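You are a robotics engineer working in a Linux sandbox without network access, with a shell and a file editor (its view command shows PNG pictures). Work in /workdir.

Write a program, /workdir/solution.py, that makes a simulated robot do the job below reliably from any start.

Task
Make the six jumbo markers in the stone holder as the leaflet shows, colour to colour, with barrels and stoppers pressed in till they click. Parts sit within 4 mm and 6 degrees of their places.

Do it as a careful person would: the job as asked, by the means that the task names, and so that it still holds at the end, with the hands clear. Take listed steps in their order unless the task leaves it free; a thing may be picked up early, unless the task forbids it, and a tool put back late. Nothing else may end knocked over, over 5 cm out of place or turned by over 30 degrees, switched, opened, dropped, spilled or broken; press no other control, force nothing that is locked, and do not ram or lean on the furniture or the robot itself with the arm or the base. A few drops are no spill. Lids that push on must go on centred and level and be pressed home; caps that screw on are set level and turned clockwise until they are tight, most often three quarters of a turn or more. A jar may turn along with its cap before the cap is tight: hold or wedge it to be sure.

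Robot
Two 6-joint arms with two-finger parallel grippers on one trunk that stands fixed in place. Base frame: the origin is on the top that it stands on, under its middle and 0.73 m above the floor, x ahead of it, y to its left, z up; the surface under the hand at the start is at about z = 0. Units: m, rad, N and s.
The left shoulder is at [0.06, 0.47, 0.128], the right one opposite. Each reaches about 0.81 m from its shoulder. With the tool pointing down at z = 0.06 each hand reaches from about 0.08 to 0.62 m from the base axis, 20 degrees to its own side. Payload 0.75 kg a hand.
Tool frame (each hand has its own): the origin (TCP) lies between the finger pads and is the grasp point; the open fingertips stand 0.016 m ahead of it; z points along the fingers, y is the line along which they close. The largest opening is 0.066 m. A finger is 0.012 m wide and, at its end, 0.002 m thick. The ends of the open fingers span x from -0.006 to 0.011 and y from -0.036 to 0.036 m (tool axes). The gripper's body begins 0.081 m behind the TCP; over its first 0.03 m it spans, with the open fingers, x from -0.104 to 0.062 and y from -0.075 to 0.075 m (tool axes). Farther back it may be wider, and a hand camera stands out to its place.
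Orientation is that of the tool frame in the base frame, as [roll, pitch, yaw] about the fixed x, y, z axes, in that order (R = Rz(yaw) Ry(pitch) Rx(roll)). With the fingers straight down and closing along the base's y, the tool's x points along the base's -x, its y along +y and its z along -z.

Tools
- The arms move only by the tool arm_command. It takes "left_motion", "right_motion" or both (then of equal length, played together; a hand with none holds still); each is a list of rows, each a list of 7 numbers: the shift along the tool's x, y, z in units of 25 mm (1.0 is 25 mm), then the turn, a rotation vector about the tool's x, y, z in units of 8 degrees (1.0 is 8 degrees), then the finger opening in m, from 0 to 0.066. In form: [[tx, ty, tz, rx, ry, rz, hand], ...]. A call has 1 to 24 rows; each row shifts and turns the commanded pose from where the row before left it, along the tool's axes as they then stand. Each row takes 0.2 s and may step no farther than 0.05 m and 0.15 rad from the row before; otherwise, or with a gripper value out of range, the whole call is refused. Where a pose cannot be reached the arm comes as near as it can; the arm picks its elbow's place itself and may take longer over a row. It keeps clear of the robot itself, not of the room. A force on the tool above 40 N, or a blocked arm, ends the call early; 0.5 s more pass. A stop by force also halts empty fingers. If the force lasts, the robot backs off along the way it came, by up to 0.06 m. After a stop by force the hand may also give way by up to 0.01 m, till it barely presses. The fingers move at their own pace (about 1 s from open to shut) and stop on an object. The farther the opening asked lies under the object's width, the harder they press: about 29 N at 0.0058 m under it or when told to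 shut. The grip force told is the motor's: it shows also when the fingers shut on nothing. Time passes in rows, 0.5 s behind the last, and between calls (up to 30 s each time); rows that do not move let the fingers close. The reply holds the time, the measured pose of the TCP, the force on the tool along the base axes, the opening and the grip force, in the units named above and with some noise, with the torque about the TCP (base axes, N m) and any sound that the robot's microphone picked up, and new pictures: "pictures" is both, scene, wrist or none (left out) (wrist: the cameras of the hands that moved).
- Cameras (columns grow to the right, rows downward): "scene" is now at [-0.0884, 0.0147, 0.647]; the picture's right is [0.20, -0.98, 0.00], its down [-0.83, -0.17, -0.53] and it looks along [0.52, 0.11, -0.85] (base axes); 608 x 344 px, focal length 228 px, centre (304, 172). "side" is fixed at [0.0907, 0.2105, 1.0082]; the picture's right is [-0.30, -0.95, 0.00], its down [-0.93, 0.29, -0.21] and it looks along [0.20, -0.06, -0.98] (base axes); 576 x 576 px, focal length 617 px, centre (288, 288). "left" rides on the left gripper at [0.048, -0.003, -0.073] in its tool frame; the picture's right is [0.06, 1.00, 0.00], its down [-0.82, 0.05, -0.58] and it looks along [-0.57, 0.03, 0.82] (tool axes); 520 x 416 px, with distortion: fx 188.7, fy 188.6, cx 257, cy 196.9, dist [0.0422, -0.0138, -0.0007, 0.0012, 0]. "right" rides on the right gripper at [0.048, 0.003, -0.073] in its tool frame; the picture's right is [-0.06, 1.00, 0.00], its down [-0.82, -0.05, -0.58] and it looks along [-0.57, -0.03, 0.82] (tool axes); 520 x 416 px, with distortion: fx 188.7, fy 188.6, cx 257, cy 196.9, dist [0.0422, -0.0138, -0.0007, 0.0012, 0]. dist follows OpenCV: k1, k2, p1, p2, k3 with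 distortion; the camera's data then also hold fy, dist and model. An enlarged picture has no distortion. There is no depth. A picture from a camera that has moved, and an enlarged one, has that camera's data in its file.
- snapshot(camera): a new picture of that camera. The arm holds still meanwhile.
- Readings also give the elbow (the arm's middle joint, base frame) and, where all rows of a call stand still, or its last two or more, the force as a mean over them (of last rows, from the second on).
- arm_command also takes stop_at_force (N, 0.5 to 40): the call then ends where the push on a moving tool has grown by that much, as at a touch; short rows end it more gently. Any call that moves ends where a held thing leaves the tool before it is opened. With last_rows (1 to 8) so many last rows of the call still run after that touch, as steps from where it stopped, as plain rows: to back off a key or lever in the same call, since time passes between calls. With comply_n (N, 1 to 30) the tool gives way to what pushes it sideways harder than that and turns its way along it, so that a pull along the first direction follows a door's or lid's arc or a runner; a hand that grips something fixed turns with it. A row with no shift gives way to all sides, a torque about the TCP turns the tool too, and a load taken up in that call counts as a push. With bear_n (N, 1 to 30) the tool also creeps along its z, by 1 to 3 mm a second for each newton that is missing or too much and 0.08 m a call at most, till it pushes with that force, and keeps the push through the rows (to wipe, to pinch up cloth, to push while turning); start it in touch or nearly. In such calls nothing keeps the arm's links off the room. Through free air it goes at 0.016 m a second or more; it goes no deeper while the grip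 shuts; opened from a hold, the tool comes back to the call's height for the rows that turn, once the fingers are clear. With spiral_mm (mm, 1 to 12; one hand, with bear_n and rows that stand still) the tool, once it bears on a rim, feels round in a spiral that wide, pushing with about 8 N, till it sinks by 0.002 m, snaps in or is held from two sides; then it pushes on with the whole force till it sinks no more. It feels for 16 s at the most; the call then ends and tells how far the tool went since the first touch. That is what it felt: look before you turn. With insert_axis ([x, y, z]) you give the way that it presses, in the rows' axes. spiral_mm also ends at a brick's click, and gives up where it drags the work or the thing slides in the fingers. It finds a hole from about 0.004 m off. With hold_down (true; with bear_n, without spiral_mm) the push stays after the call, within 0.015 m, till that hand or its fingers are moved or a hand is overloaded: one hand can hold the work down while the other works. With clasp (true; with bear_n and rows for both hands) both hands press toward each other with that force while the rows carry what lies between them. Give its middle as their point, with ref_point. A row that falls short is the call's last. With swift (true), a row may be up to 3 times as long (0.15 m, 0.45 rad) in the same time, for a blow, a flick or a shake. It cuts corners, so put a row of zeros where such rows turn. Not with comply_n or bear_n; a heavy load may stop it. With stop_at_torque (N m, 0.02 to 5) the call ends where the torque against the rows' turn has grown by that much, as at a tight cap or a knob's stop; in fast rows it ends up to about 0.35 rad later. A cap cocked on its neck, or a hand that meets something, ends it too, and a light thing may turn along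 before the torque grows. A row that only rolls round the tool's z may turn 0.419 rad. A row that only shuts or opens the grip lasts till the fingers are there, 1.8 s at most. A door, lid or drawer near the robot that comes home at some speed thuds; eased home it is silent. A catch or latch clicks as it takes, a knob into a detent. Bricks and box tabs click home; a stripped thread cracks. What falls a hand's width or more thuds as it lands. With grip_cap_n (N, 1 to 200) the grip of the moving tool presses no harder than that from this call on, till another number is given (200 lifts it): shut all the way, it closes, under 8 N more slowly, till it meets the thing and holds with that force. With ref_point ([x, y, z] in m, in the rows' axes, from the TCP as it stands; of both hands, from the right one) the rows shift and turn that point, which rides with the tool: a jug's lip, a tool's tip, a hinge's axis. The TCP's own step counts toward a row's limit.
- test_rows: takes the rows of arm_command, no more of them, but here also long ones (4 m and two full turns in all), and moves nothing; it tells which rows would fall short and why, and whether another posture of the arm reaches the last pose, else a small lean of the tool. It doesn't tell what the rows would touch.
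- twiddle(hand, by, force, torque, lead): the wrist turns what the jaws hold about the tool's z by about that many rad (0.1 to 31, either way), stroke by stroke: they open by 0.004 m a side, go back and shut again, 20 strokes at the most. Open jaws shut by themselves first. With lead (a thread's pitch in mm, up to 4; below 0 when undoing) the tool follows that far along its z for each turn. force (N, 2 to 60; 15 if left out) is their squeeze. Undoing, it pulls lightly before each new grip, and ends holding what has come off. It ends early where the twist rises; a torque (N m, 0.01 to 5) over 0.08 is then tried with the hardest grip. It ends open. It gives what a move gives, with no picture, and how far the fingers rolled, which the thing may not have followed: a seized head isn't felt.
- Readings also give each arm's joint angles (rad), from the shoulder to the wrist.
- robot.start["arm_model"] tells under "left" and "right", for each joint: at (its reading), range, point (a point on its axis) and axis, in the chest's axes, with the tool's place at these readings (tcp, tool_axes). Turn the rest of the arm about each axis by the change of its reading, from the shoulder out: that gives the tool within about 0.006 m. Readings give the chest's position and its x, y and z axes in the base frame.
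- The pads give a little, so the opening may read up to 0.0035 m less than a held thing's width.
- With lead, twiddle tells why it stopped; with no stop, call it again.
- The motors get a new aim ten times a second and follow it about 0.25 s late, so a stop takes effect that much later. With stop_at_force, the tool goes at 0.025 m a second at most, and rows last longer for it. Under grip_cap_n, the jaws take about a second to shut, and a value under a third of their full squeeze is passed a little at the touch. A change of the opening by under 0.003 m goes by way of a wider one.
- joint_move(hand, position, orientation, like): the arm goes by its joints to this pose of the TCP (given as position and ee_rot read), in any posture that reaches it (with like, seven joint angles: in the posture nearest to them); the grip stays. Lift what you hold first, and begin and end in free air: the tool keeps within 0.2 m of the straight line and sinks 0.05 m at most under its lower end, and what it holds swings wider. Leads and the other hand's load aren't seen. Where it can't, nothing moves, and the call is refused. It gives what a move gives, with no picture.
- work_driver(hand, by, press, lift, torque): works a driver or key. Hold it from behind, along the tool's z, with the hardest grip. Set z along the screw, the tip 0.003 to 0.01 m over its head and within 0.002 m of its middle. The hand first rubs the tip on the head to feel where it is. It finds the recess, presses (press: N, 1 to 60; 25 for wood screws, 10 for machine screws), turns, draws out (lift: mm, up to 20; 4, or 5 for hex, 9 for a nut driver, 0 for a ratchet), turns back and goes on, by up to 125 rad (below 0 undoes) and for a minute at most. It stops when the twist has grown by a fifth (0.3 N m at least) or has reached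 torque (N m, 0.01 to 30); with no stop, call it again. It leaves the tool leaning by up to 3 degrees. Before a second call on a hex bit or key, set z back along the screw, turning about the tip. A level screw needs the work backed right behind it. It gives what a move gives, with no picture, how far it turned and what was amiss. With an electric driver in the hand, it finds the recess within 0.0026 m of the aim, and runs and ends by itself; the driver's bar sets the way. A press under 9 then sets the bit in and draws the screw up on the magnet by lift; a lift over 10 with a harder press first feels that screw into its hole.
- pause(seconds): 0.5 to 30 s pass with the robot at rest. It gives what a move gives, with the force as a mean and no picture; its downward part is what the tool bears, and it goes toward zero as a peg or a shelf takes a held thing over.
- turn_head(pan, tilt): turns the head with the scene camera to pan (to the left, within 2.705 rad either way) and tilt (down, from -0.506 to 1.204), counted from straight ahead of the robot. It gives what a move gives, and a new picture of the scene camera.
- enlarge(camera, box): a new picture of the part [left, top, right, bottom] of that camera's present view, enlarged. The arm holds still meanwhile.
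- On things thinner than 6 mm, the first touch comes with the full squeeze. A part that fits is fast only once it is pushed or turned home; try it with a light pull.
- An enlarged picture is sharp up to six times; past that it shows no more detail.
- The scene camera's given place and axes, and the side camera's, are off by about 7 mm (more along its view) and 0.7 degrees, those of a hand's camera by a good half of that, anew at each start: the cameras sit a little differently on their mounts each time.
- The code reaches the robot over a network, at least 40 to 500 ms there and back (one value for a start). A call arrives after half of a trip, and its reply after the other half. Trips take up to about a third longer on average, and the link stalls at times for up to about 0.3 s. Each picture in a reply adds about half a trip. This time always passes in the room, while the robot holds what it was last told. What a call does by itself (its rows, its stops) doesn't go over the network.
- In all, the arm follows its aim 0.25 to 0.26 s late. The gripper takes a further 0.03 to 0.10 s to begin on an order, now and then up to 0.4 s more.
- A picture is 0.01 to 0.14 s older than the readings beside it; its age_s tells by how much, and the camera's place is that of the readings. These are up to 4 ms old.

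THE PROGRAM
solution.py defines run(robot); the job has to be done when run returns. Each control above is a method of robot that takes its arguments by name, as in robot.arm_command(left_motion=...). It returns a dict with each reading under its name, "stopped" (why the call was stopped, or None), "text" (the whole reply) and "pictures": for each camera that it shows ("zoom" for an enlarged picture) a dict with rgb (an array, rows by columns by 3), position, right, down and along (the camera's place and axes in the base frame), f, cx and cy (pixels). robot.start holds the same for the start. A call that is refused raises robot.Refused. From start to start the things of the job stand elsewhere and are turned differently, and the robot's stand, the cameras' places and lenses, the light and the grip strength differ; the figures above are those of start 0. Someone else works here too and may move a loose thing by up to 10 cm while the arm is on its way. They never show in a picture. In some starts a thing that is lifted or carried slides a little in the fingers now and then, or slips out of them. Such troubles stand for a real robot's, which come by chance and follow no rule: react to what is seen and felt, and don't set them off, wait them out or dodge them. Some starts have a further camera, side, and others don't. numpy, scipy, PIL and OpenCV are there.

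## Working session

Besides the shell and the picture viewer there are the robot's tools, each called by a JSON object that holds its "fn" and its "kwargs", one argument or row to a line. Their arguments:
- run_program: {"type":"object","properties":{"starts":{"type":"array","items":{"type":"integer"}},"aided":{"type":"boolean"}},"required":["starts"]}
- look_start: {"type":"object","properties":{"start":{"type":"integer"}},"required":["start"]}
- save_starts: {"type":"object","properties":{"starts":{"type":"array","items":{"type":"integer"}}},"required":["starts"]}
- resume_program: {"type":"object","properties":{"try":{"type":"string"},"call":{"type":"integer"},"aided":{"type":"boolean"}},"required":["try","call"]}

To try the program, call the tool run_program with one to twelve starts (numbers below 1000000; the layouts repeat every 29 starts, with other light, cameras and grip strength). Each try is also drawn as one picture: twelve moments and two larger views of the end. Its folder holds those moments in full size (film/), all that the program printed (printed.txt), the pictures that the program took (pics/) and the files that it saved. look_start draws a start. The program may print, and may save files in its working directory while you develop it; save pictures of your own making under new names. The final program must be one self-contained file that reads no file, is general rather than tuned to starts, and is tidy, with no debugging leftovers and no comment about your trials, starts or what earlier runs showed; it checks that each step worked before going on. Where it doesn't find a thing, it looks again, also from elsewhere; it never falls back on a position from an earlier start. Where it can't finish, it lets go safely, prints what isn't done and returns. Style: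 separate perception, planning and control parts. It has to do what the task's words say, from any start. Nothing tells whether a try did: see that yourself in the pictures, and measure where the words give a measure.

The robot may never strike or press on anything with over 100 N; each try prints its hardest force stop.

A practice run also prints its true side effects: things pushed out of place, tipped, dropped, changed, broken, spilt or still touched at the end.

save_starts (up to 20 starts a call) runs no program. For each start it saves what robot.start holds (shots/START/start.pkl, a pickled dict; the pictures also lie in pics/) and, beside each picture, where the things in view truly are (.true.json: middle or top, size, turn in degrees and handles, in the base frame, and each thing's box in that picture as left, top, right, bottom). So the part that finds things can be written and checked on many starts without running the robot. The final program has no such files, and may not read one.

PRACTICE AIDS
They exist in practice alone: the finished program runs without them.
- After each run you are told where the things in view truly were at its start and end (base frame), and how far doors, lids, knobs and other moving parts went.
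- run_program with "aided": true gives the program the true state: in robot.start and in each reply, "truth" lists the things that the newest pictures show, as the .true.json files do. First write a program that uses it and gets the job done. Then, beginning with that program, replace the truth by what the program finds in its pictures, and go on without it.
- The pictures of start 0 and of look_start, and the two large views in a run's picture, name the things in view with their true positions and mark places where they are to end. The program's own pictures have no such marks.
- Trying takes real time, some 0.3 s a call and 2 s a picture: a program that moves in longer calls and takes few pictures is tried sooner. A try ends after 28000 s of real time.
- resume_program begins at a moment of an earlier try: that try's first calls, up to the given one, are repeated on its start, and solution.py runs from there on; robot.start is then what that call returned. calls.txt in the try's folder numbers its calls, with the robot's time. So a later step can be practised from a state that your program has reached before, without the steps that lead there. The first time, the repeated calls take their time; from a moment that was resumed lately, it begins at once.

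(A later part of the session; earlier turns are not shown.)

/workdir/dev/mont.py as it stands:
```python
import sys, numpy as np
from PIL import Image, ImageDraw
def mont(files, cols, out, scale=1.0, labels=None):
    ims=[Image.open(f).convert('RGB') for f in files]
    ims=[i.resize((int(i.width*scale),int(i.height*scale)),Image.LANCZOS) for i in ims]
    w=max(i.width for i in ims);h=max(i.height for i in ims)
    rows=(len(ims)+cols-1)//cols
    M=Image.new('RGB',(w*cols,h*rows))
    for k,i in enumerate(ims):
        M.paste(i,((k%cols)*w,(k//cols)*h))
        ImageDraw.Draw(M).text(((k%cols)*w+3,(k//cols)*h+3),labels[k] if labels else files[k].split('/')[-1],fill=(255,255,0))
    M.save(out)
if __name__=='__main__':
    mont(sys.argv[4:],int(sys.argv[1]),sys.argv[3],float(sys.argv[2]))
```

View /workdir/dev/m1.png

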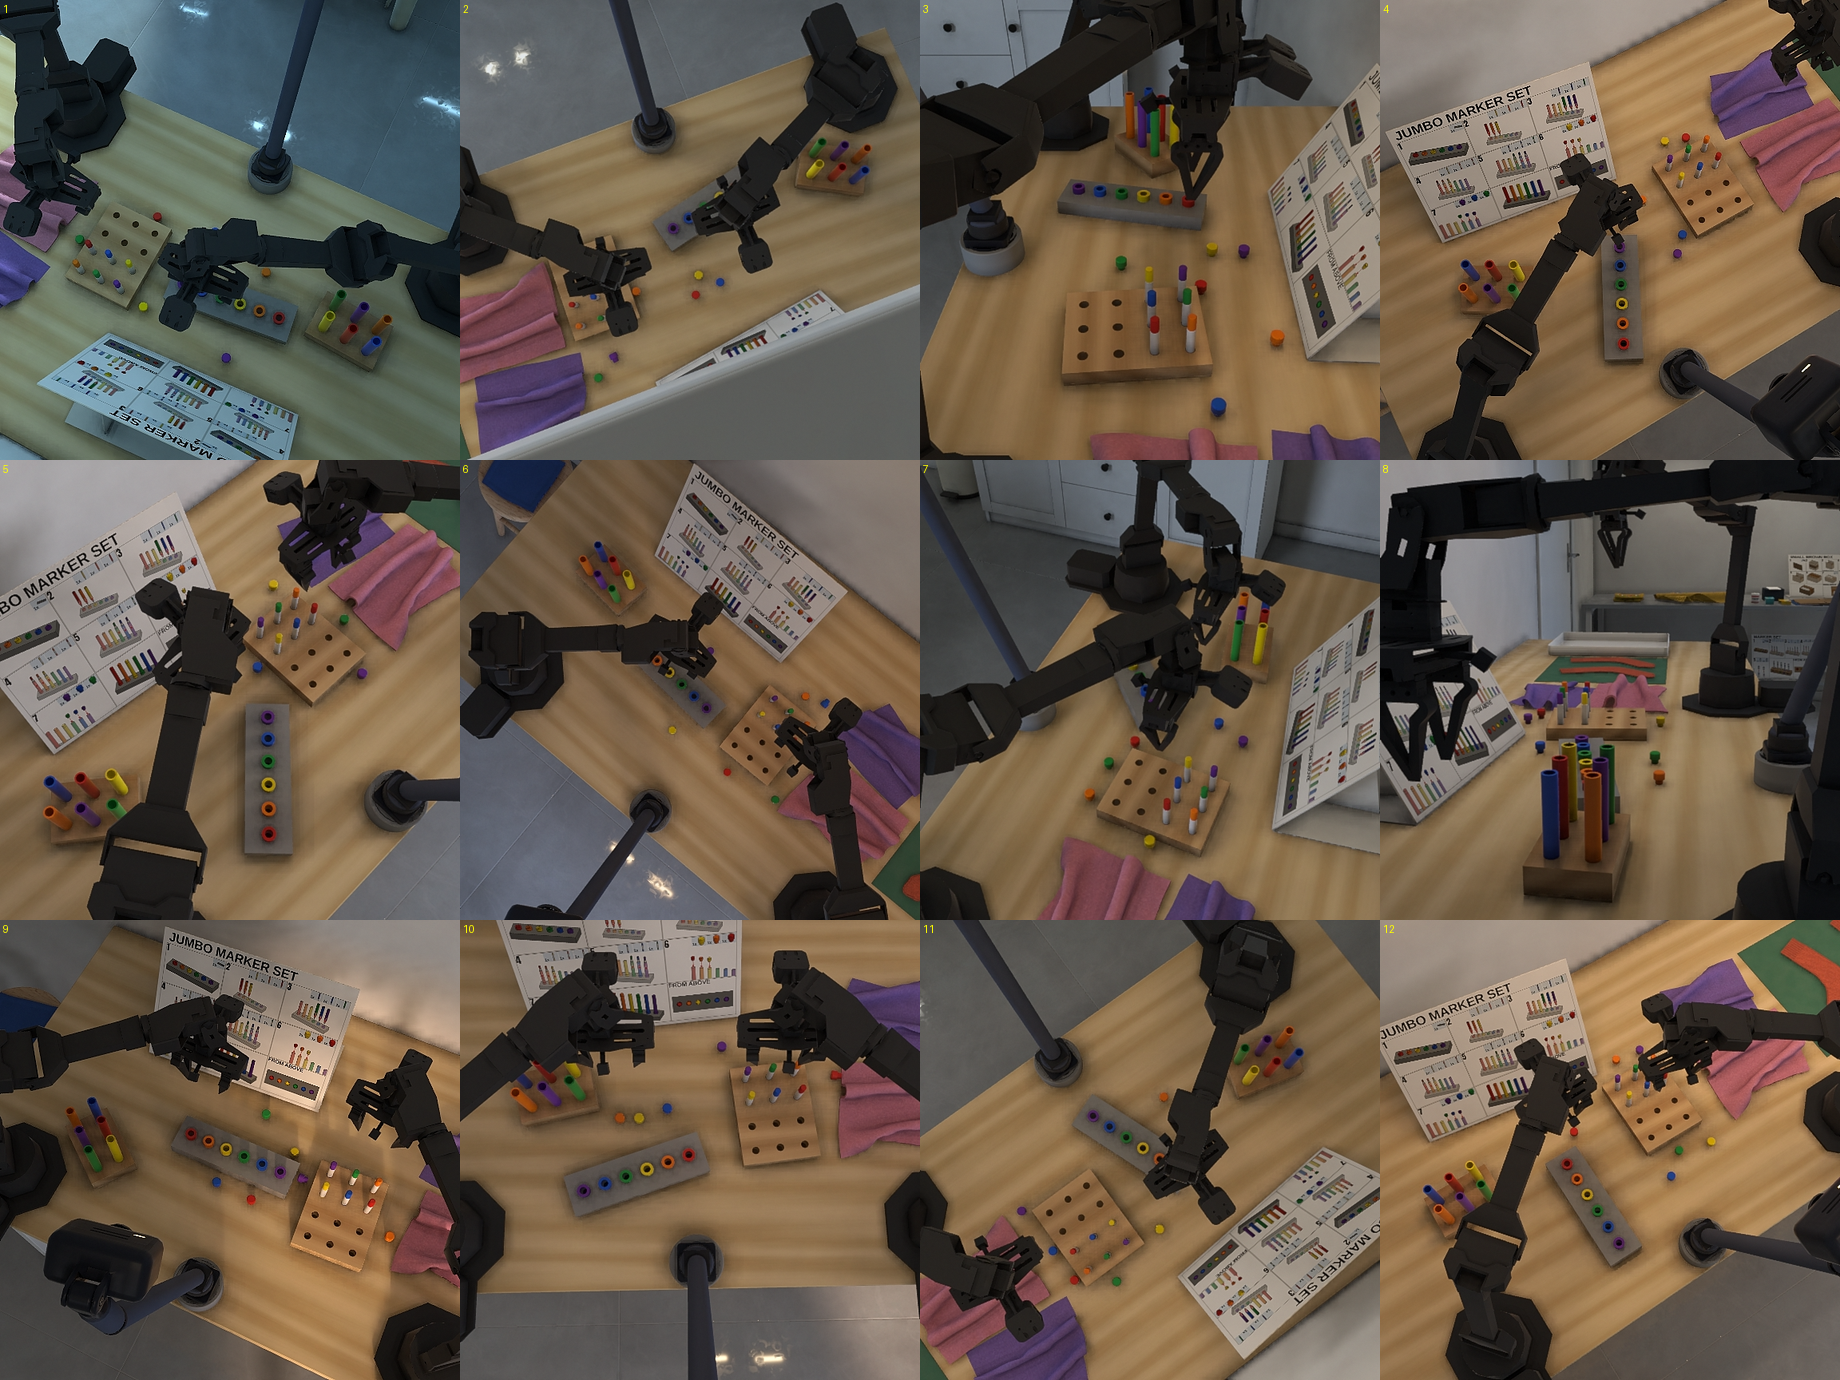

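View /workdir/dev/m2.png

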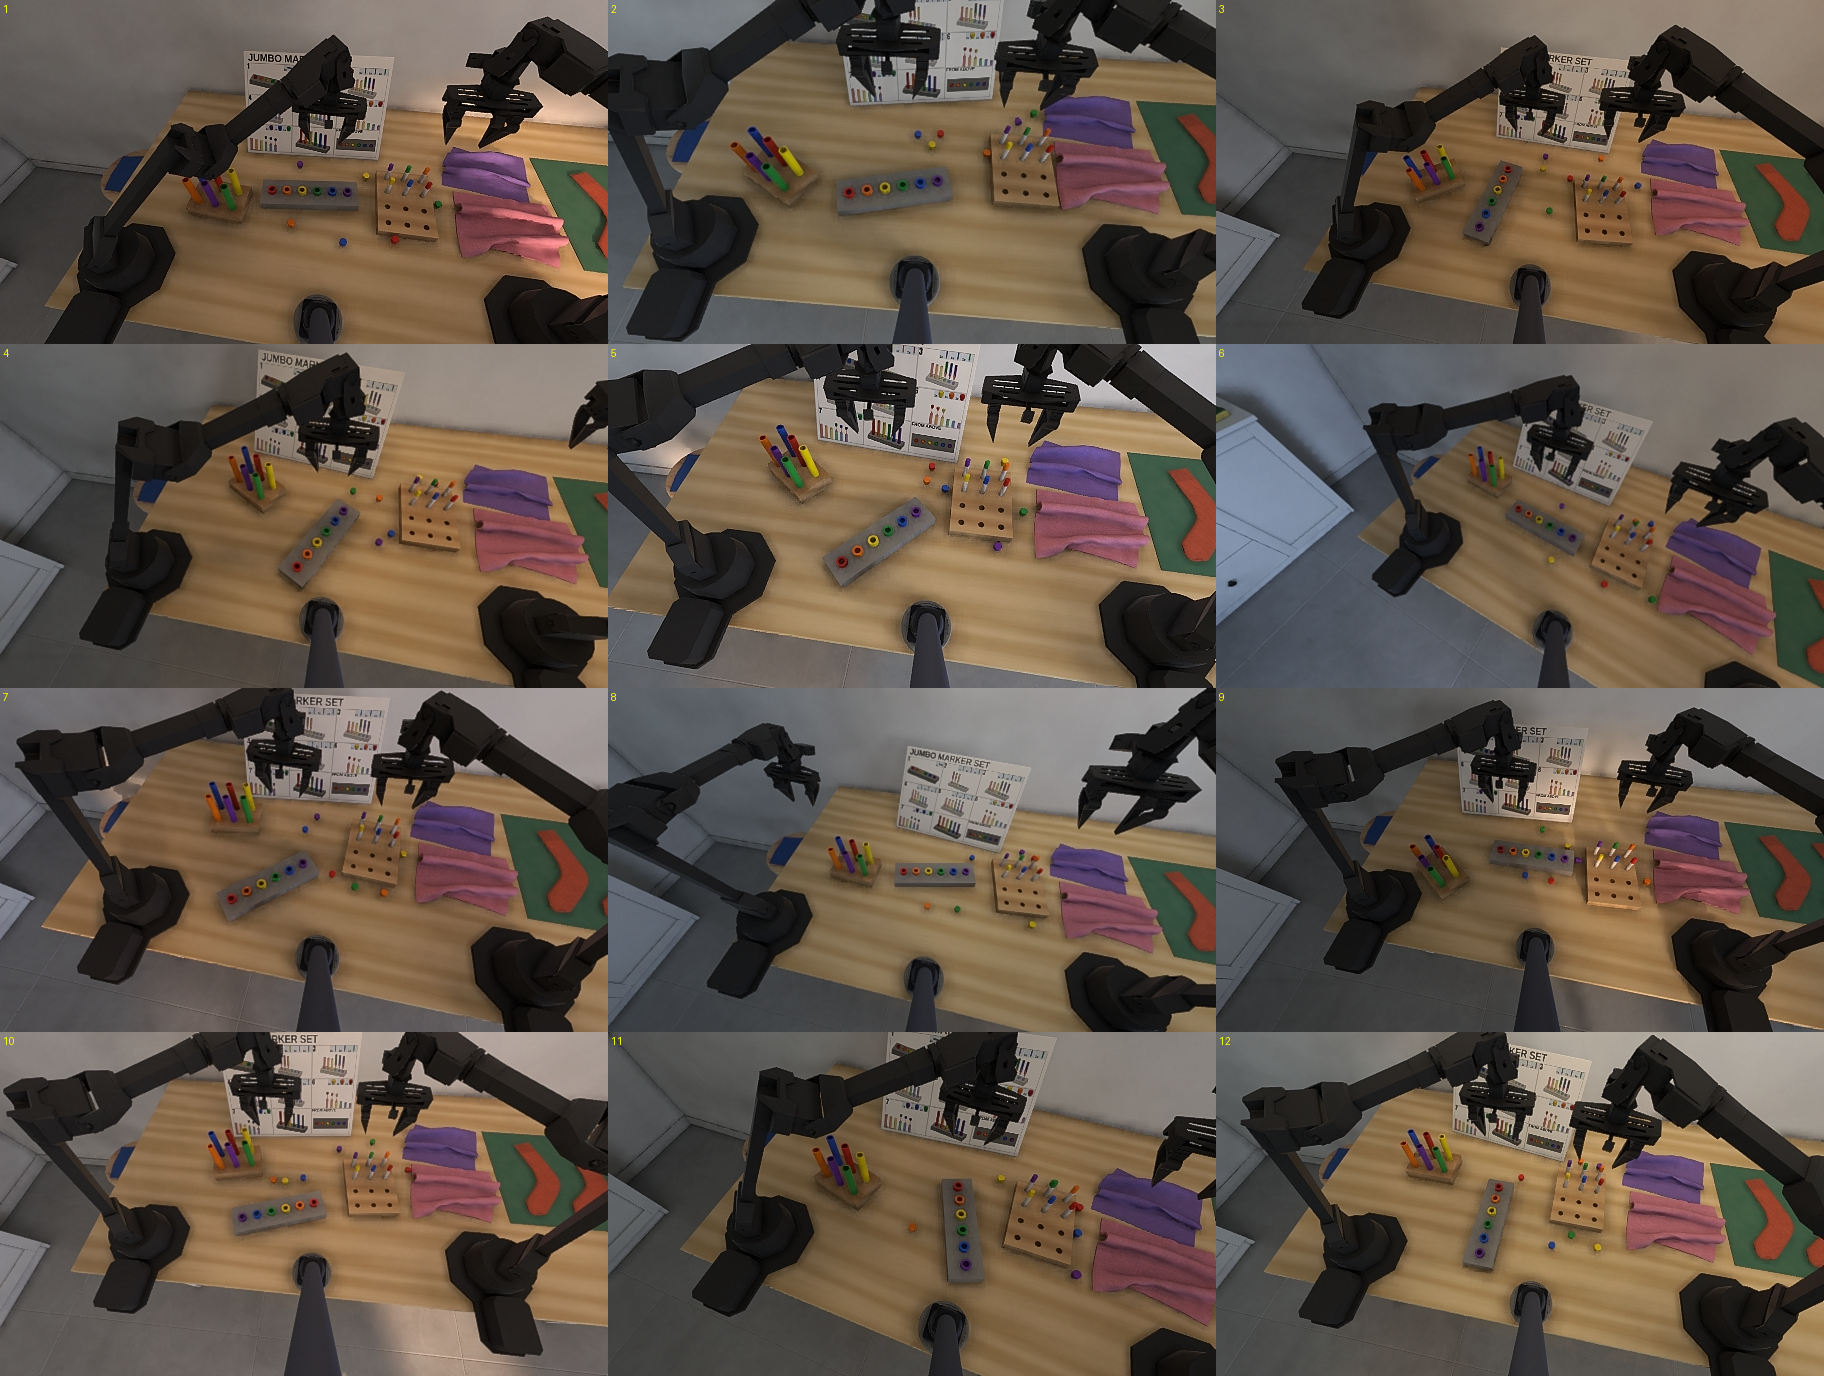

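```bash
cd /workdir; cat > solution.py <<'E'
import numpy as np
from PIL import Image
def run(robot):
    print([a for a in dir(robot) if not a.startswith('_')])
    def z(cam, box, name):
        r = robot.enlarge(camera=cam, box=box)
        p = r['pictures']['zoom']
        print(name, {k:(v if k!='rgb' else v.shape) for k,v in p.items()}, r.get('time'), list(r.keys()))
        Image.fromarray(p['rgb']).save(name+'.png')
    z('scene',[280,50,430,170],'leaf')
    z('scene',[290,62,360,122],'leaf_a')
    z('scene',[350,66,425,126],'leaf_b')
    z('scene',[284,100,354,165],'leaf_c')
    z('scene',[345,105,420,168],'leaf_d')
    z('scene',[280,160,380,230],'holder')
    z('scene',[370,150,460,250],'cores')
    z('side',[150,280,400,560],'side')
    print(robot.start.get('truth'))
E
```

```text
(no output)
```

{"fn": "run_program", "kwargs": {
  "starts": [8],
  "aided": true
}}

```text
start 8: the program ran to its end; ended at 2 s after 8 calls; force stops 0; side effects: none; picture: runs/003_start8/film.png
truly, at the start (base frame, m): stone marker holder middle [0.321, 0.02, 0.02], turned -78.0 degrees; red ink core middle [0.363, -0.304, 0.047], turned -85.0 degrees; orange ink core middle [0.411, -0.3, 0.047], turned -85.0 degrees; yellow ink core middle [0.355, -0.208, 0.047], turned -85.0 degrees; green ink core middle [0.407, -0.252, 0.047], turned -85.0 degrees; blue ink core middle [0.359, -0.256, 0.047], turned -85.0 degrees; purple ink core middle [0.403, -0.204, 0.047], turned -85.0 degrees; red marker barrel middle [0.313, 0.29, 0.071], turned -93.0 degrees; red end stopper middle [0.468, -0.326, 0.011], turned 118.0 degrees; orange marker barrel middle [0.267, 0.341, 0.071], turned -93.0 degrees; orange end stopper middle [0.202, 0.024,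 0.011], turned 50.0 degrees; yellow marker barrel middle [0.31, 0.242, 0.071], turned -93.0 degrees; yellow end stopper middle [0.208, -0.29, 0.011], turned 111.0 degrees; green marker barrel middle [0.262, 0.245, 0.071], turned -93.0 degrees; green end stopper middle [0.212, -0.069, 0.011], turned 73.0 degrees; blue marker barrel middle [0.315, 0.338, 0.071], turned -93.0 degrees
truly, at the end (base frame, m): stone marker holder middle [0.321, 0.02, 0.02], turned -78.0 degrees; red ink core middle [0.363, -0.304, 0.047], turned -85.0 degrees; orange ink core middle [0.411, -0.3, 0.047], turned -85.0 degrees; yellow ink core middle [0.355, -0.208, 0.047], turned -85.0 degrees; green ink core middle [0.407, -0.252, 0.047], turned -85.0 degrees; blue ink core middle [0.359, -0.256, 0.047], turned -85.0 degrees; purple ink core middle [0.403, -0.204, 0.047], turned -85.0 degrees; red marker barrel middle [0.313, 0.29, 0.071], turned -93.0 degrees; red end stopper middle [0.468, -0.326, 0.011], turned 118.0 degrees; orange marker barrel middle [0.267, 0.341, 0.071], turned -93.0 degrees; orange end stopper middle [0.202, 0.024, 0.011], turned 50.0 degrees; yellow marker barrel middle [0.31, 0.242, 0.071], turned -93.0 degrees; yellow end stopper middle [0.208, -0.29, 0.011], turned 111.0 degrees; green marker barrel middle [0.262, 0.245, 0.071], turned -93.0 degrees; green end stopper middle [0.212, -0.069, 0.011], turned 73.0 degrees; blue marker barrel middle [0.315, 0.338, 0.071], turned -93.0 degrees
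 0.077, 'rgb': (576, 576, 3)} None ['stopped', 'text', '2.06 times; it has an f, cx and cy of its own', 'truth', 'pictures']
[{'name': 'stone marker holder', 'centre': [0.321, 0.02, 0.02], 'size': [0.27, 0.08, 0.04], 'yaw': -78.0, 'tilt': 0, 'foot_top_z': [0.0, 0.04]}, {'name': 'red ink core', 'centre': [0.363, -0.304, 0.047], 'size': [0.012, 0.012, 0.085], 'yaw': -85.0, 'tilt': 0, 'foot_top_z': [0.004, 0.089]}, {'name': 'orange ink core', 'centre': [0.411, -0.3, 0.047], 'size': [0.012, 0.012, 0.085], 'yaw': -85.0, 'tilt': 0, 'foot_top_z': [0.004, 0.089]}, {'name': 'yellow ink core', 'centre': [0.355, -0.208, 0.047], 'size': [0.012, 0.012, 0.085], 'yaw': -85.0, 'tilt': 0, 'foot_top_z': [0.004, 0.089]}, {'name': 'green ink core', 'centre': [0.407, -0.252, 0.047], 'size': [0.012, 0.012, 0.085], 'yaw': -85.0, 'tilt': 0, 'foot_top_z': [0.004, 0.089]}, {'name': 'blue ink core', 'centre': [0.359, -0.256, 0.047], 'size': [0.012, 0.012, 0.085], 'yaw': -85.0, 'tilt': 0, 'foot_top_z': [0.004, 0.089]}, {'name': 'purple ink core', 'centre': [0.403, -0.204, 0.047], 'size': [0.012, 0.012, 0.085], 'yaw': -85.0, 'tilt': 0, 'foot_top_z': [0.004, 0.089]}, {'name': 'red marker barrel', 'centre': [0.313, 0.29, 0.071], 'size': [0.019, 0.019, 0.13], 'yaw': -93.0, 'tilt': 0, 'foot_top_z': [0.006, 0.136]}, {'name': 'red end stopper', 'centre': [0.468, -0.326, 0.011], 'size': [0.019, 0.019, 0.021], 'yaw': 118.0, 'tilt': 0, 'foot_top_z': [0.0, 0.021]}, {'name': 'orange marker barrel', 'centre': [0.267, 0.341, 0.071], 'size': [0.019, 0.019, 0.13], 'yaw': -93.0, 'tilt': 0, 'foot_top_z': [0.006, 0.136]}, {'name': 'orange end stopper', 'centre': [0.202, 0.024, 0.011], 'size': [0.019, 0.019, 0.021], 'yaw': 50.0, 'tilt': 0, 'foot_top_z': [0.0, 0.021]}, {'name': 'yellow marker barrel', 'centre': [0.31,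 0.242, 0.071], 'size': [0.019, 0.019, 0.13], 'yaw': -93.0, 'tilt': 0, 'foot_top_z': [0.006, 0.136]}, {'name': 'yellow end stopper', 'centre': [0.208, -0.29, 0.011], 'size': [0.019, 0.019, 0.021], 'yaw': 111.0, 'tilt': 0, 'foot_top_z': [0.0, 0.021]}, {'name': 'green marker barrel', 'centre': [0.262, 0.245, 0.071], 'size': [0.019, 0.019, 0.13], 'yaw': -93.0, 'tilt': 0, 'foot_top_z': [0.006, 0.136]}, {'name': 'green end stopper', 'centre': [0.212, -0.069, 0.011], 'size': [0.019, 0.019, 0.021], 'yaw': 73.0, 'tilt': 0, 'foot_top_z': [0.0, 0.021]}, {'name': 'blue marker barrel', 'centre': [0.315, 0.338, 0.071], 'size': [0.019, 0.019, 0.13], 'yaw': -93.0, 'tilt': 0, 'foot_top_z': [0.006, 0.136]}]
```

```bash
cd /workdir; ls -R runs/003_start8; head -c 3000 runs/003_start8/printed.txt; cat runs/003_start8/calls.txt
```

```text
runs/003_start8:
calls.txt
cores.png
film
film.png
holder.png
leaf.png
leaf_a.png
leaf_b.png
leaf_c.png
leaf_d.png
pics
printed.txt
side.png
solution.py

runs/003_start8/film:
00_0s.png
01_0s.png
02_0s.png
03_0s.png
04_0s.png
05_0s.png
06_2s.png
07_2s.png
08_2s.png
09_2s.png
10_2s.png
11_2s.png

runs/003_start8/pics:
000_left.json
000_left.png
000_right.json
000_right.png
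000_scene.json
000_scene.png
000_side.json
000_side.png
001_zoom.json
001_zoom.png
002_zoom.json
002_zoom.png
003_zoom.json
003_zoom.png
004_zoom.json
004_zoom.png
005_zoom.json
005_zoom.png
006_zoom.json
006_zoom.png
007_zoom.json
007_zoom.png
008_zoom.json
008_zoom.png
['Refused', 'start']
leaf {'position': array([-0.084 ,  0.0152,  0.6519]), 'right': array([ 0.1966, -0.9805,  0.    ]), 'down': array([-0.7961, -0.1597, -0.5837]), 'along': array([ 0.5723,  0.1148, -0.812 ]), 'f': 614.4, 'cx': 157.8, 'cy': 349.7, 'age_s': 0.097, 'rgb': (344, 608, 3)} None ['stopped', 'text', '2.87 times; it has an f, cx and cy of its own', 'truth', 'pictures']
leaf_a {'position': array([-0.084 ,  0.0152,  0.6519]), 'right': array([ 0.1966, -0.9805,  0.    ]), 'down': array([-0.7961, -0.1597, -0.5837]), 'along': array([ 0.5723,  0.1148, -0.812 ]), 'f': 1228.8, 'cx': 183.6, 'cy': 630.7, 'age_s': 0.098, 'rgb': (344, 608, 3)} None ['stopped', 'text', '5.73 times; it has an f, cx and cy of its own', 'truth', 'pictures']
leaf_b {'position': array([-0.084 ,  0.0152,  0.6519]), 'right': array([ 0.1966, -0.9805,  0.    ]), 'down': array([-0.7961, -0.1597, -0.5837]), 'along': array([ 0.5723,  0.1148, -0.812 ]), 'f': 1228.8, 'cx': -174.7, 'cy': 607.7, 'age_s': 0.075, 'rgb': (344, 608, 3)} None ['stopped', 'text', '5.73 times; it has an f, cx and cy of its own', 'truth', 'pictures']
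leaf_c {'position': array([-0.084 ,  0.0152,  0.6519]), 'right': array([ 0.1966, -0.9805,  0.    ]), 'down': array([-0.7961, -0.1597, -0.5837]), 'along': array([ 0.5723,  0.1148, -0.812 ]), 'f': 1134.3, 'cx': 224.6, 'cy': 381.0, 'age_s': 0.076, 'rgb': (344, 608, 3)} None ['stopped', 'text', '5.29 times; it has an f, cx and cy of its own', 'truth', 'pictures']
leaf_d {'position': array([-0.084 ,  0.0152,  0.6519]), 'right': array([ 0.1966, -0.9805,  0.    ]), 'down': array([-0.7961, -0.1597, -0.5837]), 'along': array([ 0.5723,  0.1148, -0.812 ]), 'f': 1170.3, 'cx': -124.6, 'cy': 365.8, 'age_s': 0.086, 'rgb': (344, 608, 3)} None ['stopped', 'text', '5.46 times; it has an f, cx and cy of its own', 'truth', 'pictures']
holder {'position': array([-0.084 ,  0.0152,  0.6519]), 'right': array([ 0.1966, -0.9805,  0.    ]), 'down': array([-0.7961, -0.1597, -0.5837]), 'along': array([ 0.5723,  0.1148, -0.812 ]), 'f': 1053.3, 'cx': 176.2, 'cy': 59.0, 'age_s': 0.097, 'rgb': (344, 608, 3)} None ['stopped', 'text', '4.92 times; it has an f, cx and cy of its own', 'truth', 'pictures']
cores {'position': array([-0.084 ,  0.0152,  0.6519]), 'right': array([ 0.1966, -0.9805,  0.    ]), 'down': array([-0.7961, -0.1597, -0.5837]), 'along': array([ 0.5723,  0.1148, -0.812 ]), 'f': 737.3, 'cx': -77.8, 'cy': 75.7, 'age_s': 0.074, 'rgb': (344, 608, 3)} None ['stopped', 'text', '3.44 times; it has an f, cx and cy of its own', 'truth', 'pictures']
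side {'position': array([0.1831, 0.9857, 0.3927]), 'right': array([-0.9951, -0.0987,  0.    ]), 'down': array([-0.024 ,  0.2415, -0.9701]), 'along': array([ 0.0958, -0.9654, -0.2426]), 'f': 1627.8, 'cx': 314.7, 'cy': 16.5, 'age_s': 0.077, 'rgb': (576, 576, 3)} None ['stopped', 'text', '2.06 times; it has an f, cx and cy of its own', 'truth', 'pictures']
[{'name': 'stone marker holder', 'centre': [0.321, 0.02, 0.02], 'size': [0.27, 0.08, 0.04], 'y1 0.1 s enlarge
2 0.4 s enlarge
3 0.7 s enlarge
4 1.0 s enlarge
5 1.3 s enlarge
6 1.6 s enlarge
7 2.0 s enlarge
8 2.3 s enlarge
```

```bash
cd /workdir; R=runs/003_start8; python3 dev/mont.py 2 1.5 dev/m1.png $R/leaf_a.png $R/leaf_b.png $R/leaf_c.png $R/leaf_d.png; python3 dev/mont.py 2 1.5 dev/m2.png $R/leaf.png $R/holder.png $R/cores.png $R/side.png
```

```text
(no output)
```

View /workdir/dev/m1.png

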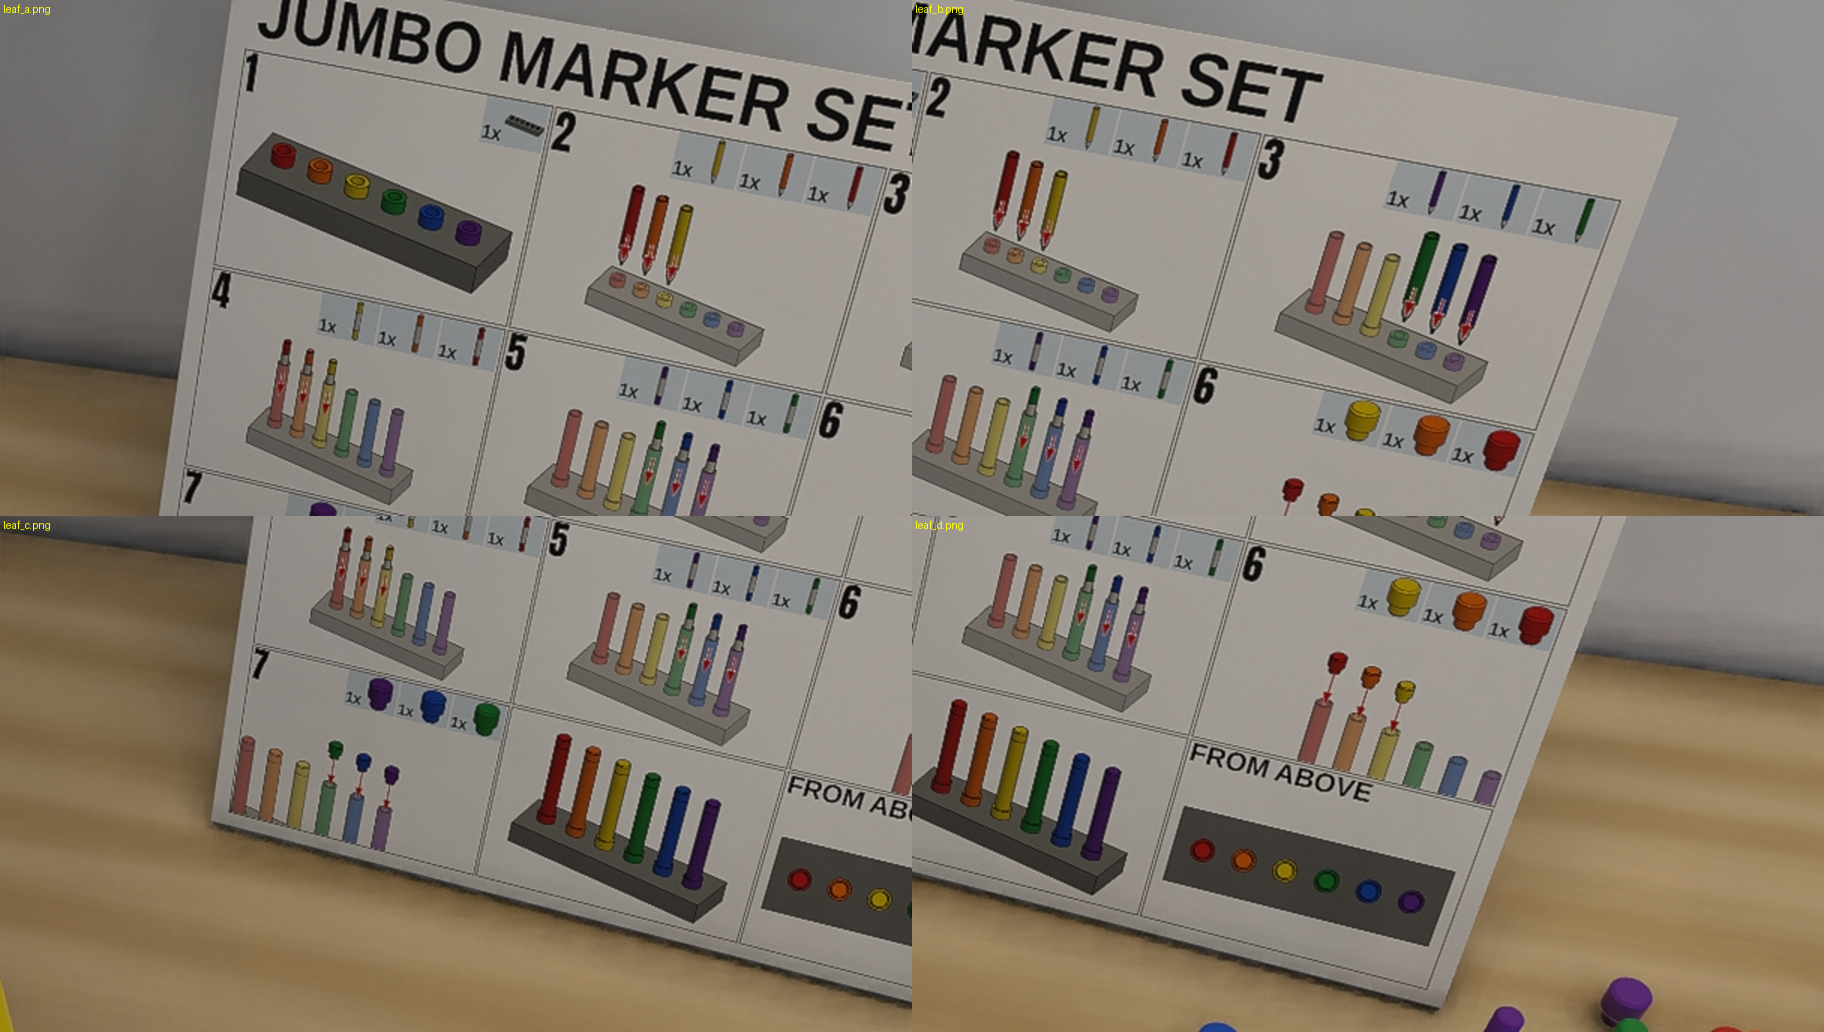

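View /workdir/dev/m2.png

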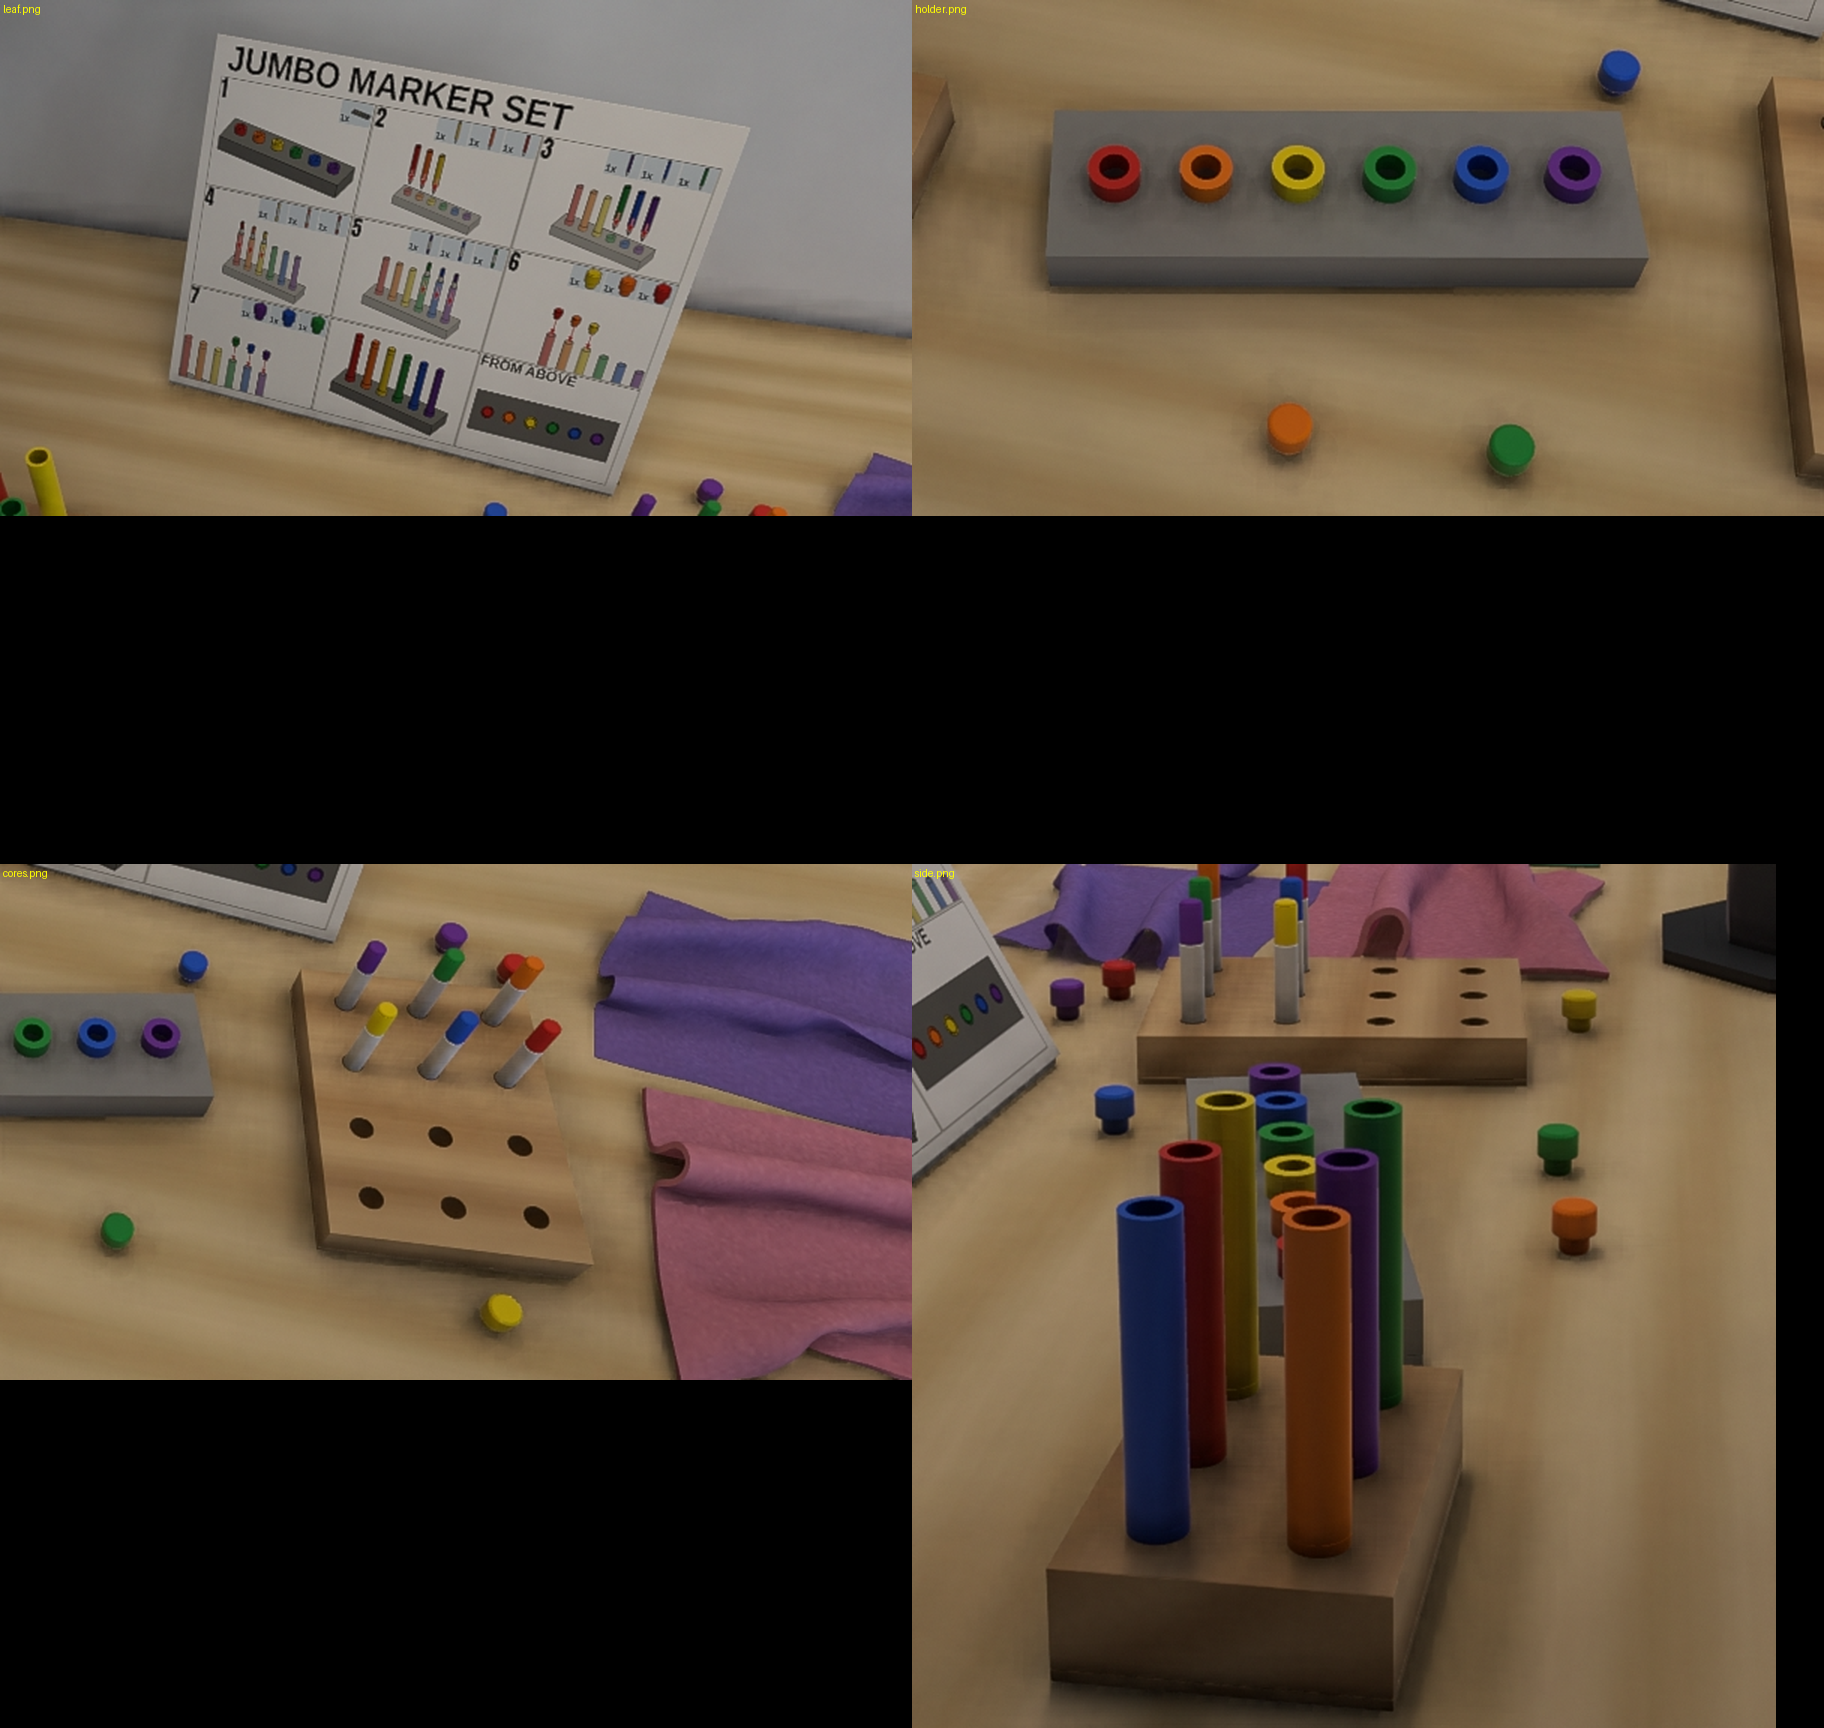

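```bash
cd /workdir
cat > dev/base.py <<'E'
import numpy as np, pickle
from scipy.spatial.transform import Rotation as Rot
from PIL import Image
np.set_printoptions(precision=4, suppress=True, linewidth=200)
def rpy(e): return Rot.from_euler('xyz', e).as_matrix()
def rv(v): return Rot.from_rotvec(v).as_matrix()
def logR(R): return Rot.from_matrix(R).as_rotvec()
def toolR(head, tilt, roll=0.0):
    c,s=np.cos(head),np.sin(head)
    u=np.array([c,s,0]); z=u*np.sin(tilt)-np.array([0,0,1])*np.cos(tilt); y=np.array([-s,c,0]); x=np.cross(y,z)
    return np.column_stack([x,y,z])@rv([0,0,roll])
LOG=[]
class Arm:
    def __init__(s, robot, side, r=None):
        s.robot=robot; s.side=side; s.take(r or robot.start); s.cp=s.p.copy(); s.cR=s.R.copy(); s.grip=0.066
    def take(s,r):
        s.r=r; s.p=np.array(r[s.side+'_position']); s.R=rpy(r[s.side+'_ee_rot']); s.q=np.array(r[s.side+'_joint angles']); s.f=np.array(r[s.side+'_ft_force']); s.w=r[s.side+'_grip_width']
    def rows(s,p,R,step=0.03,n=None):
        a=logR(s.cR.T@R)
        if n is None: n=int(max(1,np.ceil(np.linalg.norm(p-s.cp)/step),np.ceil(np.linalg.norm(a)/0.12)))
        out=[]; d=(p-s.cp)/n
        for i in range(n):
            out.append([*(s.cR.T@d/0.025),*(a/n/np.radians(8)),s.grip]); s.cR=s.cR@rv(a/n)
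        s.cp=np.array(p,float)
        return [[float(x) for x in r] for r in out]
    def still(s,n): return [[0,0,0,0,0,0,s.grip]]*n
    def send(s,rows,tag='',**kw):
        for i in range(0,len(rows),24):
            r=s.robot.arm_command(**{s.side+'_motion':rows[i:i+24]},**kw); s.take(r)
            LOG.append(dict(tag=tag,side=s.side,cp=s.cp.copy(),cR=s.cR.copy(),kw=kw,r={k:v for k,v in r.items() if k!='pictures'}))
            if r['stopped']: break
        print(f"{tag:10s} t={r['time']:.1f} p={s.p} e={(s.p-s.cp)*1000} eR={np.degrees(logR(s.R@s.cR.T)).round(2)} q={s.q} f={s.f} w={s.w}", r['stopped'] or '')
        return r
    def go(s,p,R=None,tag='',step=0.03,hold=0,n=None,**kw):
        return s.send(s.rows(np.array(p,float),s.cR if R is None else R,step,n)+s.still(hold),tag,**kw)
def save(): pickle.dump(LOG,open('log.pkl','wb'))
E
cat dev/base.py > solution.py; cat >> solution.py <<'E'
def run(robot):
    L=Arm(robot,'left')
    for i in range(3): r=L.send(L.still(1),'zero')
    print(r['text'])
    head=np.arctan2(0.15-0.47,0.286-0.06)
    R=toolR(head,np.radians(20))
    P=np.array([0.286,0.15,0.18])
    L.go(P,R,'go')
    for i in range(3): r=L.send(L.still(1),'zero')
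    u=np.array([np.cos(head),np.sin(head),0]); v=np.array([-u[1],u[0],0]); w=np.array([0,0,1.])
    for name,d in (('rad',u),('tan',v),('up',w)):
        for sg in (1,-1,-1,1):
            for i in range(6):
                L.go(L.cp+sg*d*0.0015,tag=name+str(sg))
    rng=np.random.default_rng(0)
    for i in range(25):
        p=np.array([rng.uniform(.15,.4),rng.uniform(0.0,.3),rng.uniform(.2,.27)])
        head=np.arctan2(p[1]-0.47,p[0]-0.06)+rng.uniform(-.6,.6)
        L.go(p,toolR(head,np.radians(rng.uniform(15,45))),'rand')
        L.send(L.still(3),'zero')
    print(robot.test_rows(left_motion=[[0,0,-20,0,0,0,0.066]]))
    save()
E
```

```text
(no output)
```

{"fn": "run_program", "kwargs": {
  "starts": [0]
}}

```text
start 0: the program ran to its end; ended at 139 s after 130 calls; force stops 0; side effects: none; picture: runs/004_start0/film.png
truly, at the start (base frame, m): stone marker holder middle [0.286, 0.15, 0.02], turned -90.0 degrees; red ink core middle [0.362, -0.176, 0.047], turned -90.0 degrees; orange ink core middle [0.41, -0.176, 0.047], turned -90.0 degrees; yellow ink core middle [0.362, -0.08, 0.047], turned -90.0 degrees; green ink core middle [0.41, -0.128, 0.047], turned -90.0 degrees; blue ink core middle [0.362, -0.128, 0.047], turned -90.0 degrees; purple ink core middle [0.41, -0.08, 0.047], turned -90.0 degrees; red marker barrel middle [0.353, 0.429, 0.071], turned -70.0 degrees; red end stopper middle [0.277, -0.04, 0.011], turned -147.0 degrees; orange marker barrel middle [0.292, 0.458, 0.071], turned -70.0 degrees; orange end stopper middle [0.178, 0.013, 0.011], turned -59.0 degrees; yellow marker barrel middle [0.369, 0.384, 0.071], turned -70.0 degrees; yellow end stopper middle [0.218, 0.039, 0.011], turned -107.0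 degrees; green marker barrel middle [0.324, 0.367, 0.071], turned -70.0 degrees; green end stopper middle [0.358, 0.07, 0.011], turned -52.0 degrees; blue marker barrel middle [0.337, 0.474, 0.071], turned -70.0 degrees
truly, at the end (base frame, m): stone marker holder middle [0.286, 0.15, 0.02], turned -90.0 degrees; red ink core middle [0.362, -0.176, 0.047], turned -90.0 degrees; orange ink core middle [0.41, -0.176, 0.047], turned -90.0 degrees; yellow ink core middle [0.362, -0.08, 0.047], turned -90.0 degrees; green ink core middle [0.41, -0.128, 0.047], turned -90.0 degrees; blue ink core middle [0.362, -0.128, 0.047], turned -90.0 degrees; purple ink core middle [0.41, -0.08, 0.047], turned -90.0 degrees; red marker barrel middle [0.353, 0.429, 0.071], turned -70.0 degrees; red end stopper middle [0.277, -0.04, 0.011], turned -147.0 degrees; orange marker barrel middle [0.292, 0.458, 0.071], turned -70.0 degrees; orange end stopper middle [0.178, 0.013, 0.011], turned -59.0 degrees; yellow marker barrel middle [0.369, 0.384, 0.071], turned -70.0 degrees; yellow end stopper middle [0.218, 0.039, 0.011], turned -107.0 degrees; green marker barrel middle [0.324, 0.367, 0.071], turned -70.0 degrees; green end stopper middle [0.358, 0.07, 0.011], turned -52.0 degrees; blue marker barrel middle [0.337, 0.474, 0.071], turned -70.0 degrees
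       t=121.9 p=[0.3874 0.0456 0.2671] e=[-1.9025  0.9708 -0.984 ] eR=[ 0.09 -0.27 -0.09] q=[ 1.051  0.23   0.     1.295 -0.433  1.059  0.709] f=[-3.   5.9 -3.2] w=0.0661 
zero       t=123.0 p=[0.3875 0.0451 0.2676] e=[-1.8025  0.4708 -0.484 ] eR=[ 0.05 -0.25 -0.13] q=[ 1.051  0.23   0.     1.292 -0.433  1.061  0.709] f=[-4.1  6.9 -4.1] w=0.0661 
rand       t=124.6 p=[0.2708 0.0668 0.2507] e=[ 0.803  -2.9119 -5.4316] eR=[ 0.64 -0.34  0.18] q=[ 1.192  0.106  0.     1.417 -0.244  1.302  0.639] f=[ 3.5 -6.5  1.6] w=0.0661 
zero       t=125.8 p=[0.2704 0.0671 0.2505] e=[ 0.403  -2.6119 -5.6316] eR=[ 0.65 -0.21  0.16] q=[ 1.192  0.105  0.     1.417 -0.243  1.302  0.639] f=[ 3.2 -7.9  1.3] w=0.0661 
rand       t=128.1 p=[0.2859 0.1325 0.2618] e=[ 1.1664 -0.3258 -3.3712] eR=[ 0.41 -0.06  0.15] q=[ 0.78  -0.159  0.     1.768  0.478  1.086 -0.883] f=[ 3.8 -4.5  0.7] w=0.0661 
zero       t=129.3 p=[0.2854 0.1323 0.262 ] e=[ 0.6664 -0.5258 -3.1712] eR=[ 0.23  0.17 -0.03] q=[ 0.78  -0.159  0.     1.77   0.482  1.087 -0.883] f=[ 3.  -3.9  0.5] w=0.0661 
rand       t=130.8 p=[0.3024 0.0125 0.25  ] e=[-1.1933  3.9904 -0.3454] eR=[ 0.24 -0.28 -0.07] q=[ 0.925  0.213  0.     1.358  0.475  1.105 -0.859] f=[-4.4  6.  -3.5] w=0.0661 
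zero       t=132.0 p=[0.303  0.0116 0.2509] e=[-0.5933  3.0904  0.5546] eR=[ 0.24 -0.32 -0.04] q=[ 0.925  0.215  0.     1.353  0.473  1.105 -0.857] f=[-4.6  5.9 -3.5] w=0.0661 
rand       t=135.0 p=[0.2767 0.2768 0.2043] e=[-1.4897 -1.9313 -0.3258] eR=[-0.42 -0.3  -0.12] q=[ 0.826 -0.4    0.     2.079 -0.154  1.197  0.55 ] f=[ 3.6 -3.8  0.5] w=0.0661 
zero       t=136.2 p=[0.2766 0.2773 0.2041] e=[-1.5897 -1.4313 -0.5258] eR=[-0.28 -0.23 -0.2 ] q=[ 0.826 -0.4    0.     2.08  -0.154  1.199  0.55 ] f=[ 3.8 -3.7  0.6] w=0.0661 
rand       t=137.9 p=[0.2356 0.1321 0.2644] e=[-0.4775  3.0104 -3.2243] eR=[-0.07 -0.39  0.4 ] q=[ 1.115 -0.183  0.     1.707 -0.047  1.222  0.108] f=[-2.4  4.2 -3.3] w=0.0661 
zero       t=139.1 p=[0.2356 0.1316 0.265 ] e=[-0.4775  2.5104 -2.6243] eR=[-0.07 -0.39  0.4 ] q=[ 1.115 -0.183  0.     1.703 -0.047  1.222  0.108] f=[-1.8  4.  -3.5] w=0.0661 
{'stopped': None, 'text': 'left hand would fall short: row 1 (row 1: joint 5 at its end (1 is at the shoulder); short by 0.243 m and 0.0 rad; no clear posture reaches the last pose from here)', 'left hand would fall short': 'row 1 (row 1: joint 5 at its end (1 is at the shoulder); short by 0.243 m and 0.0 rad; no clear posture reaches the last pose from here)', 'pictures': {}}
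```

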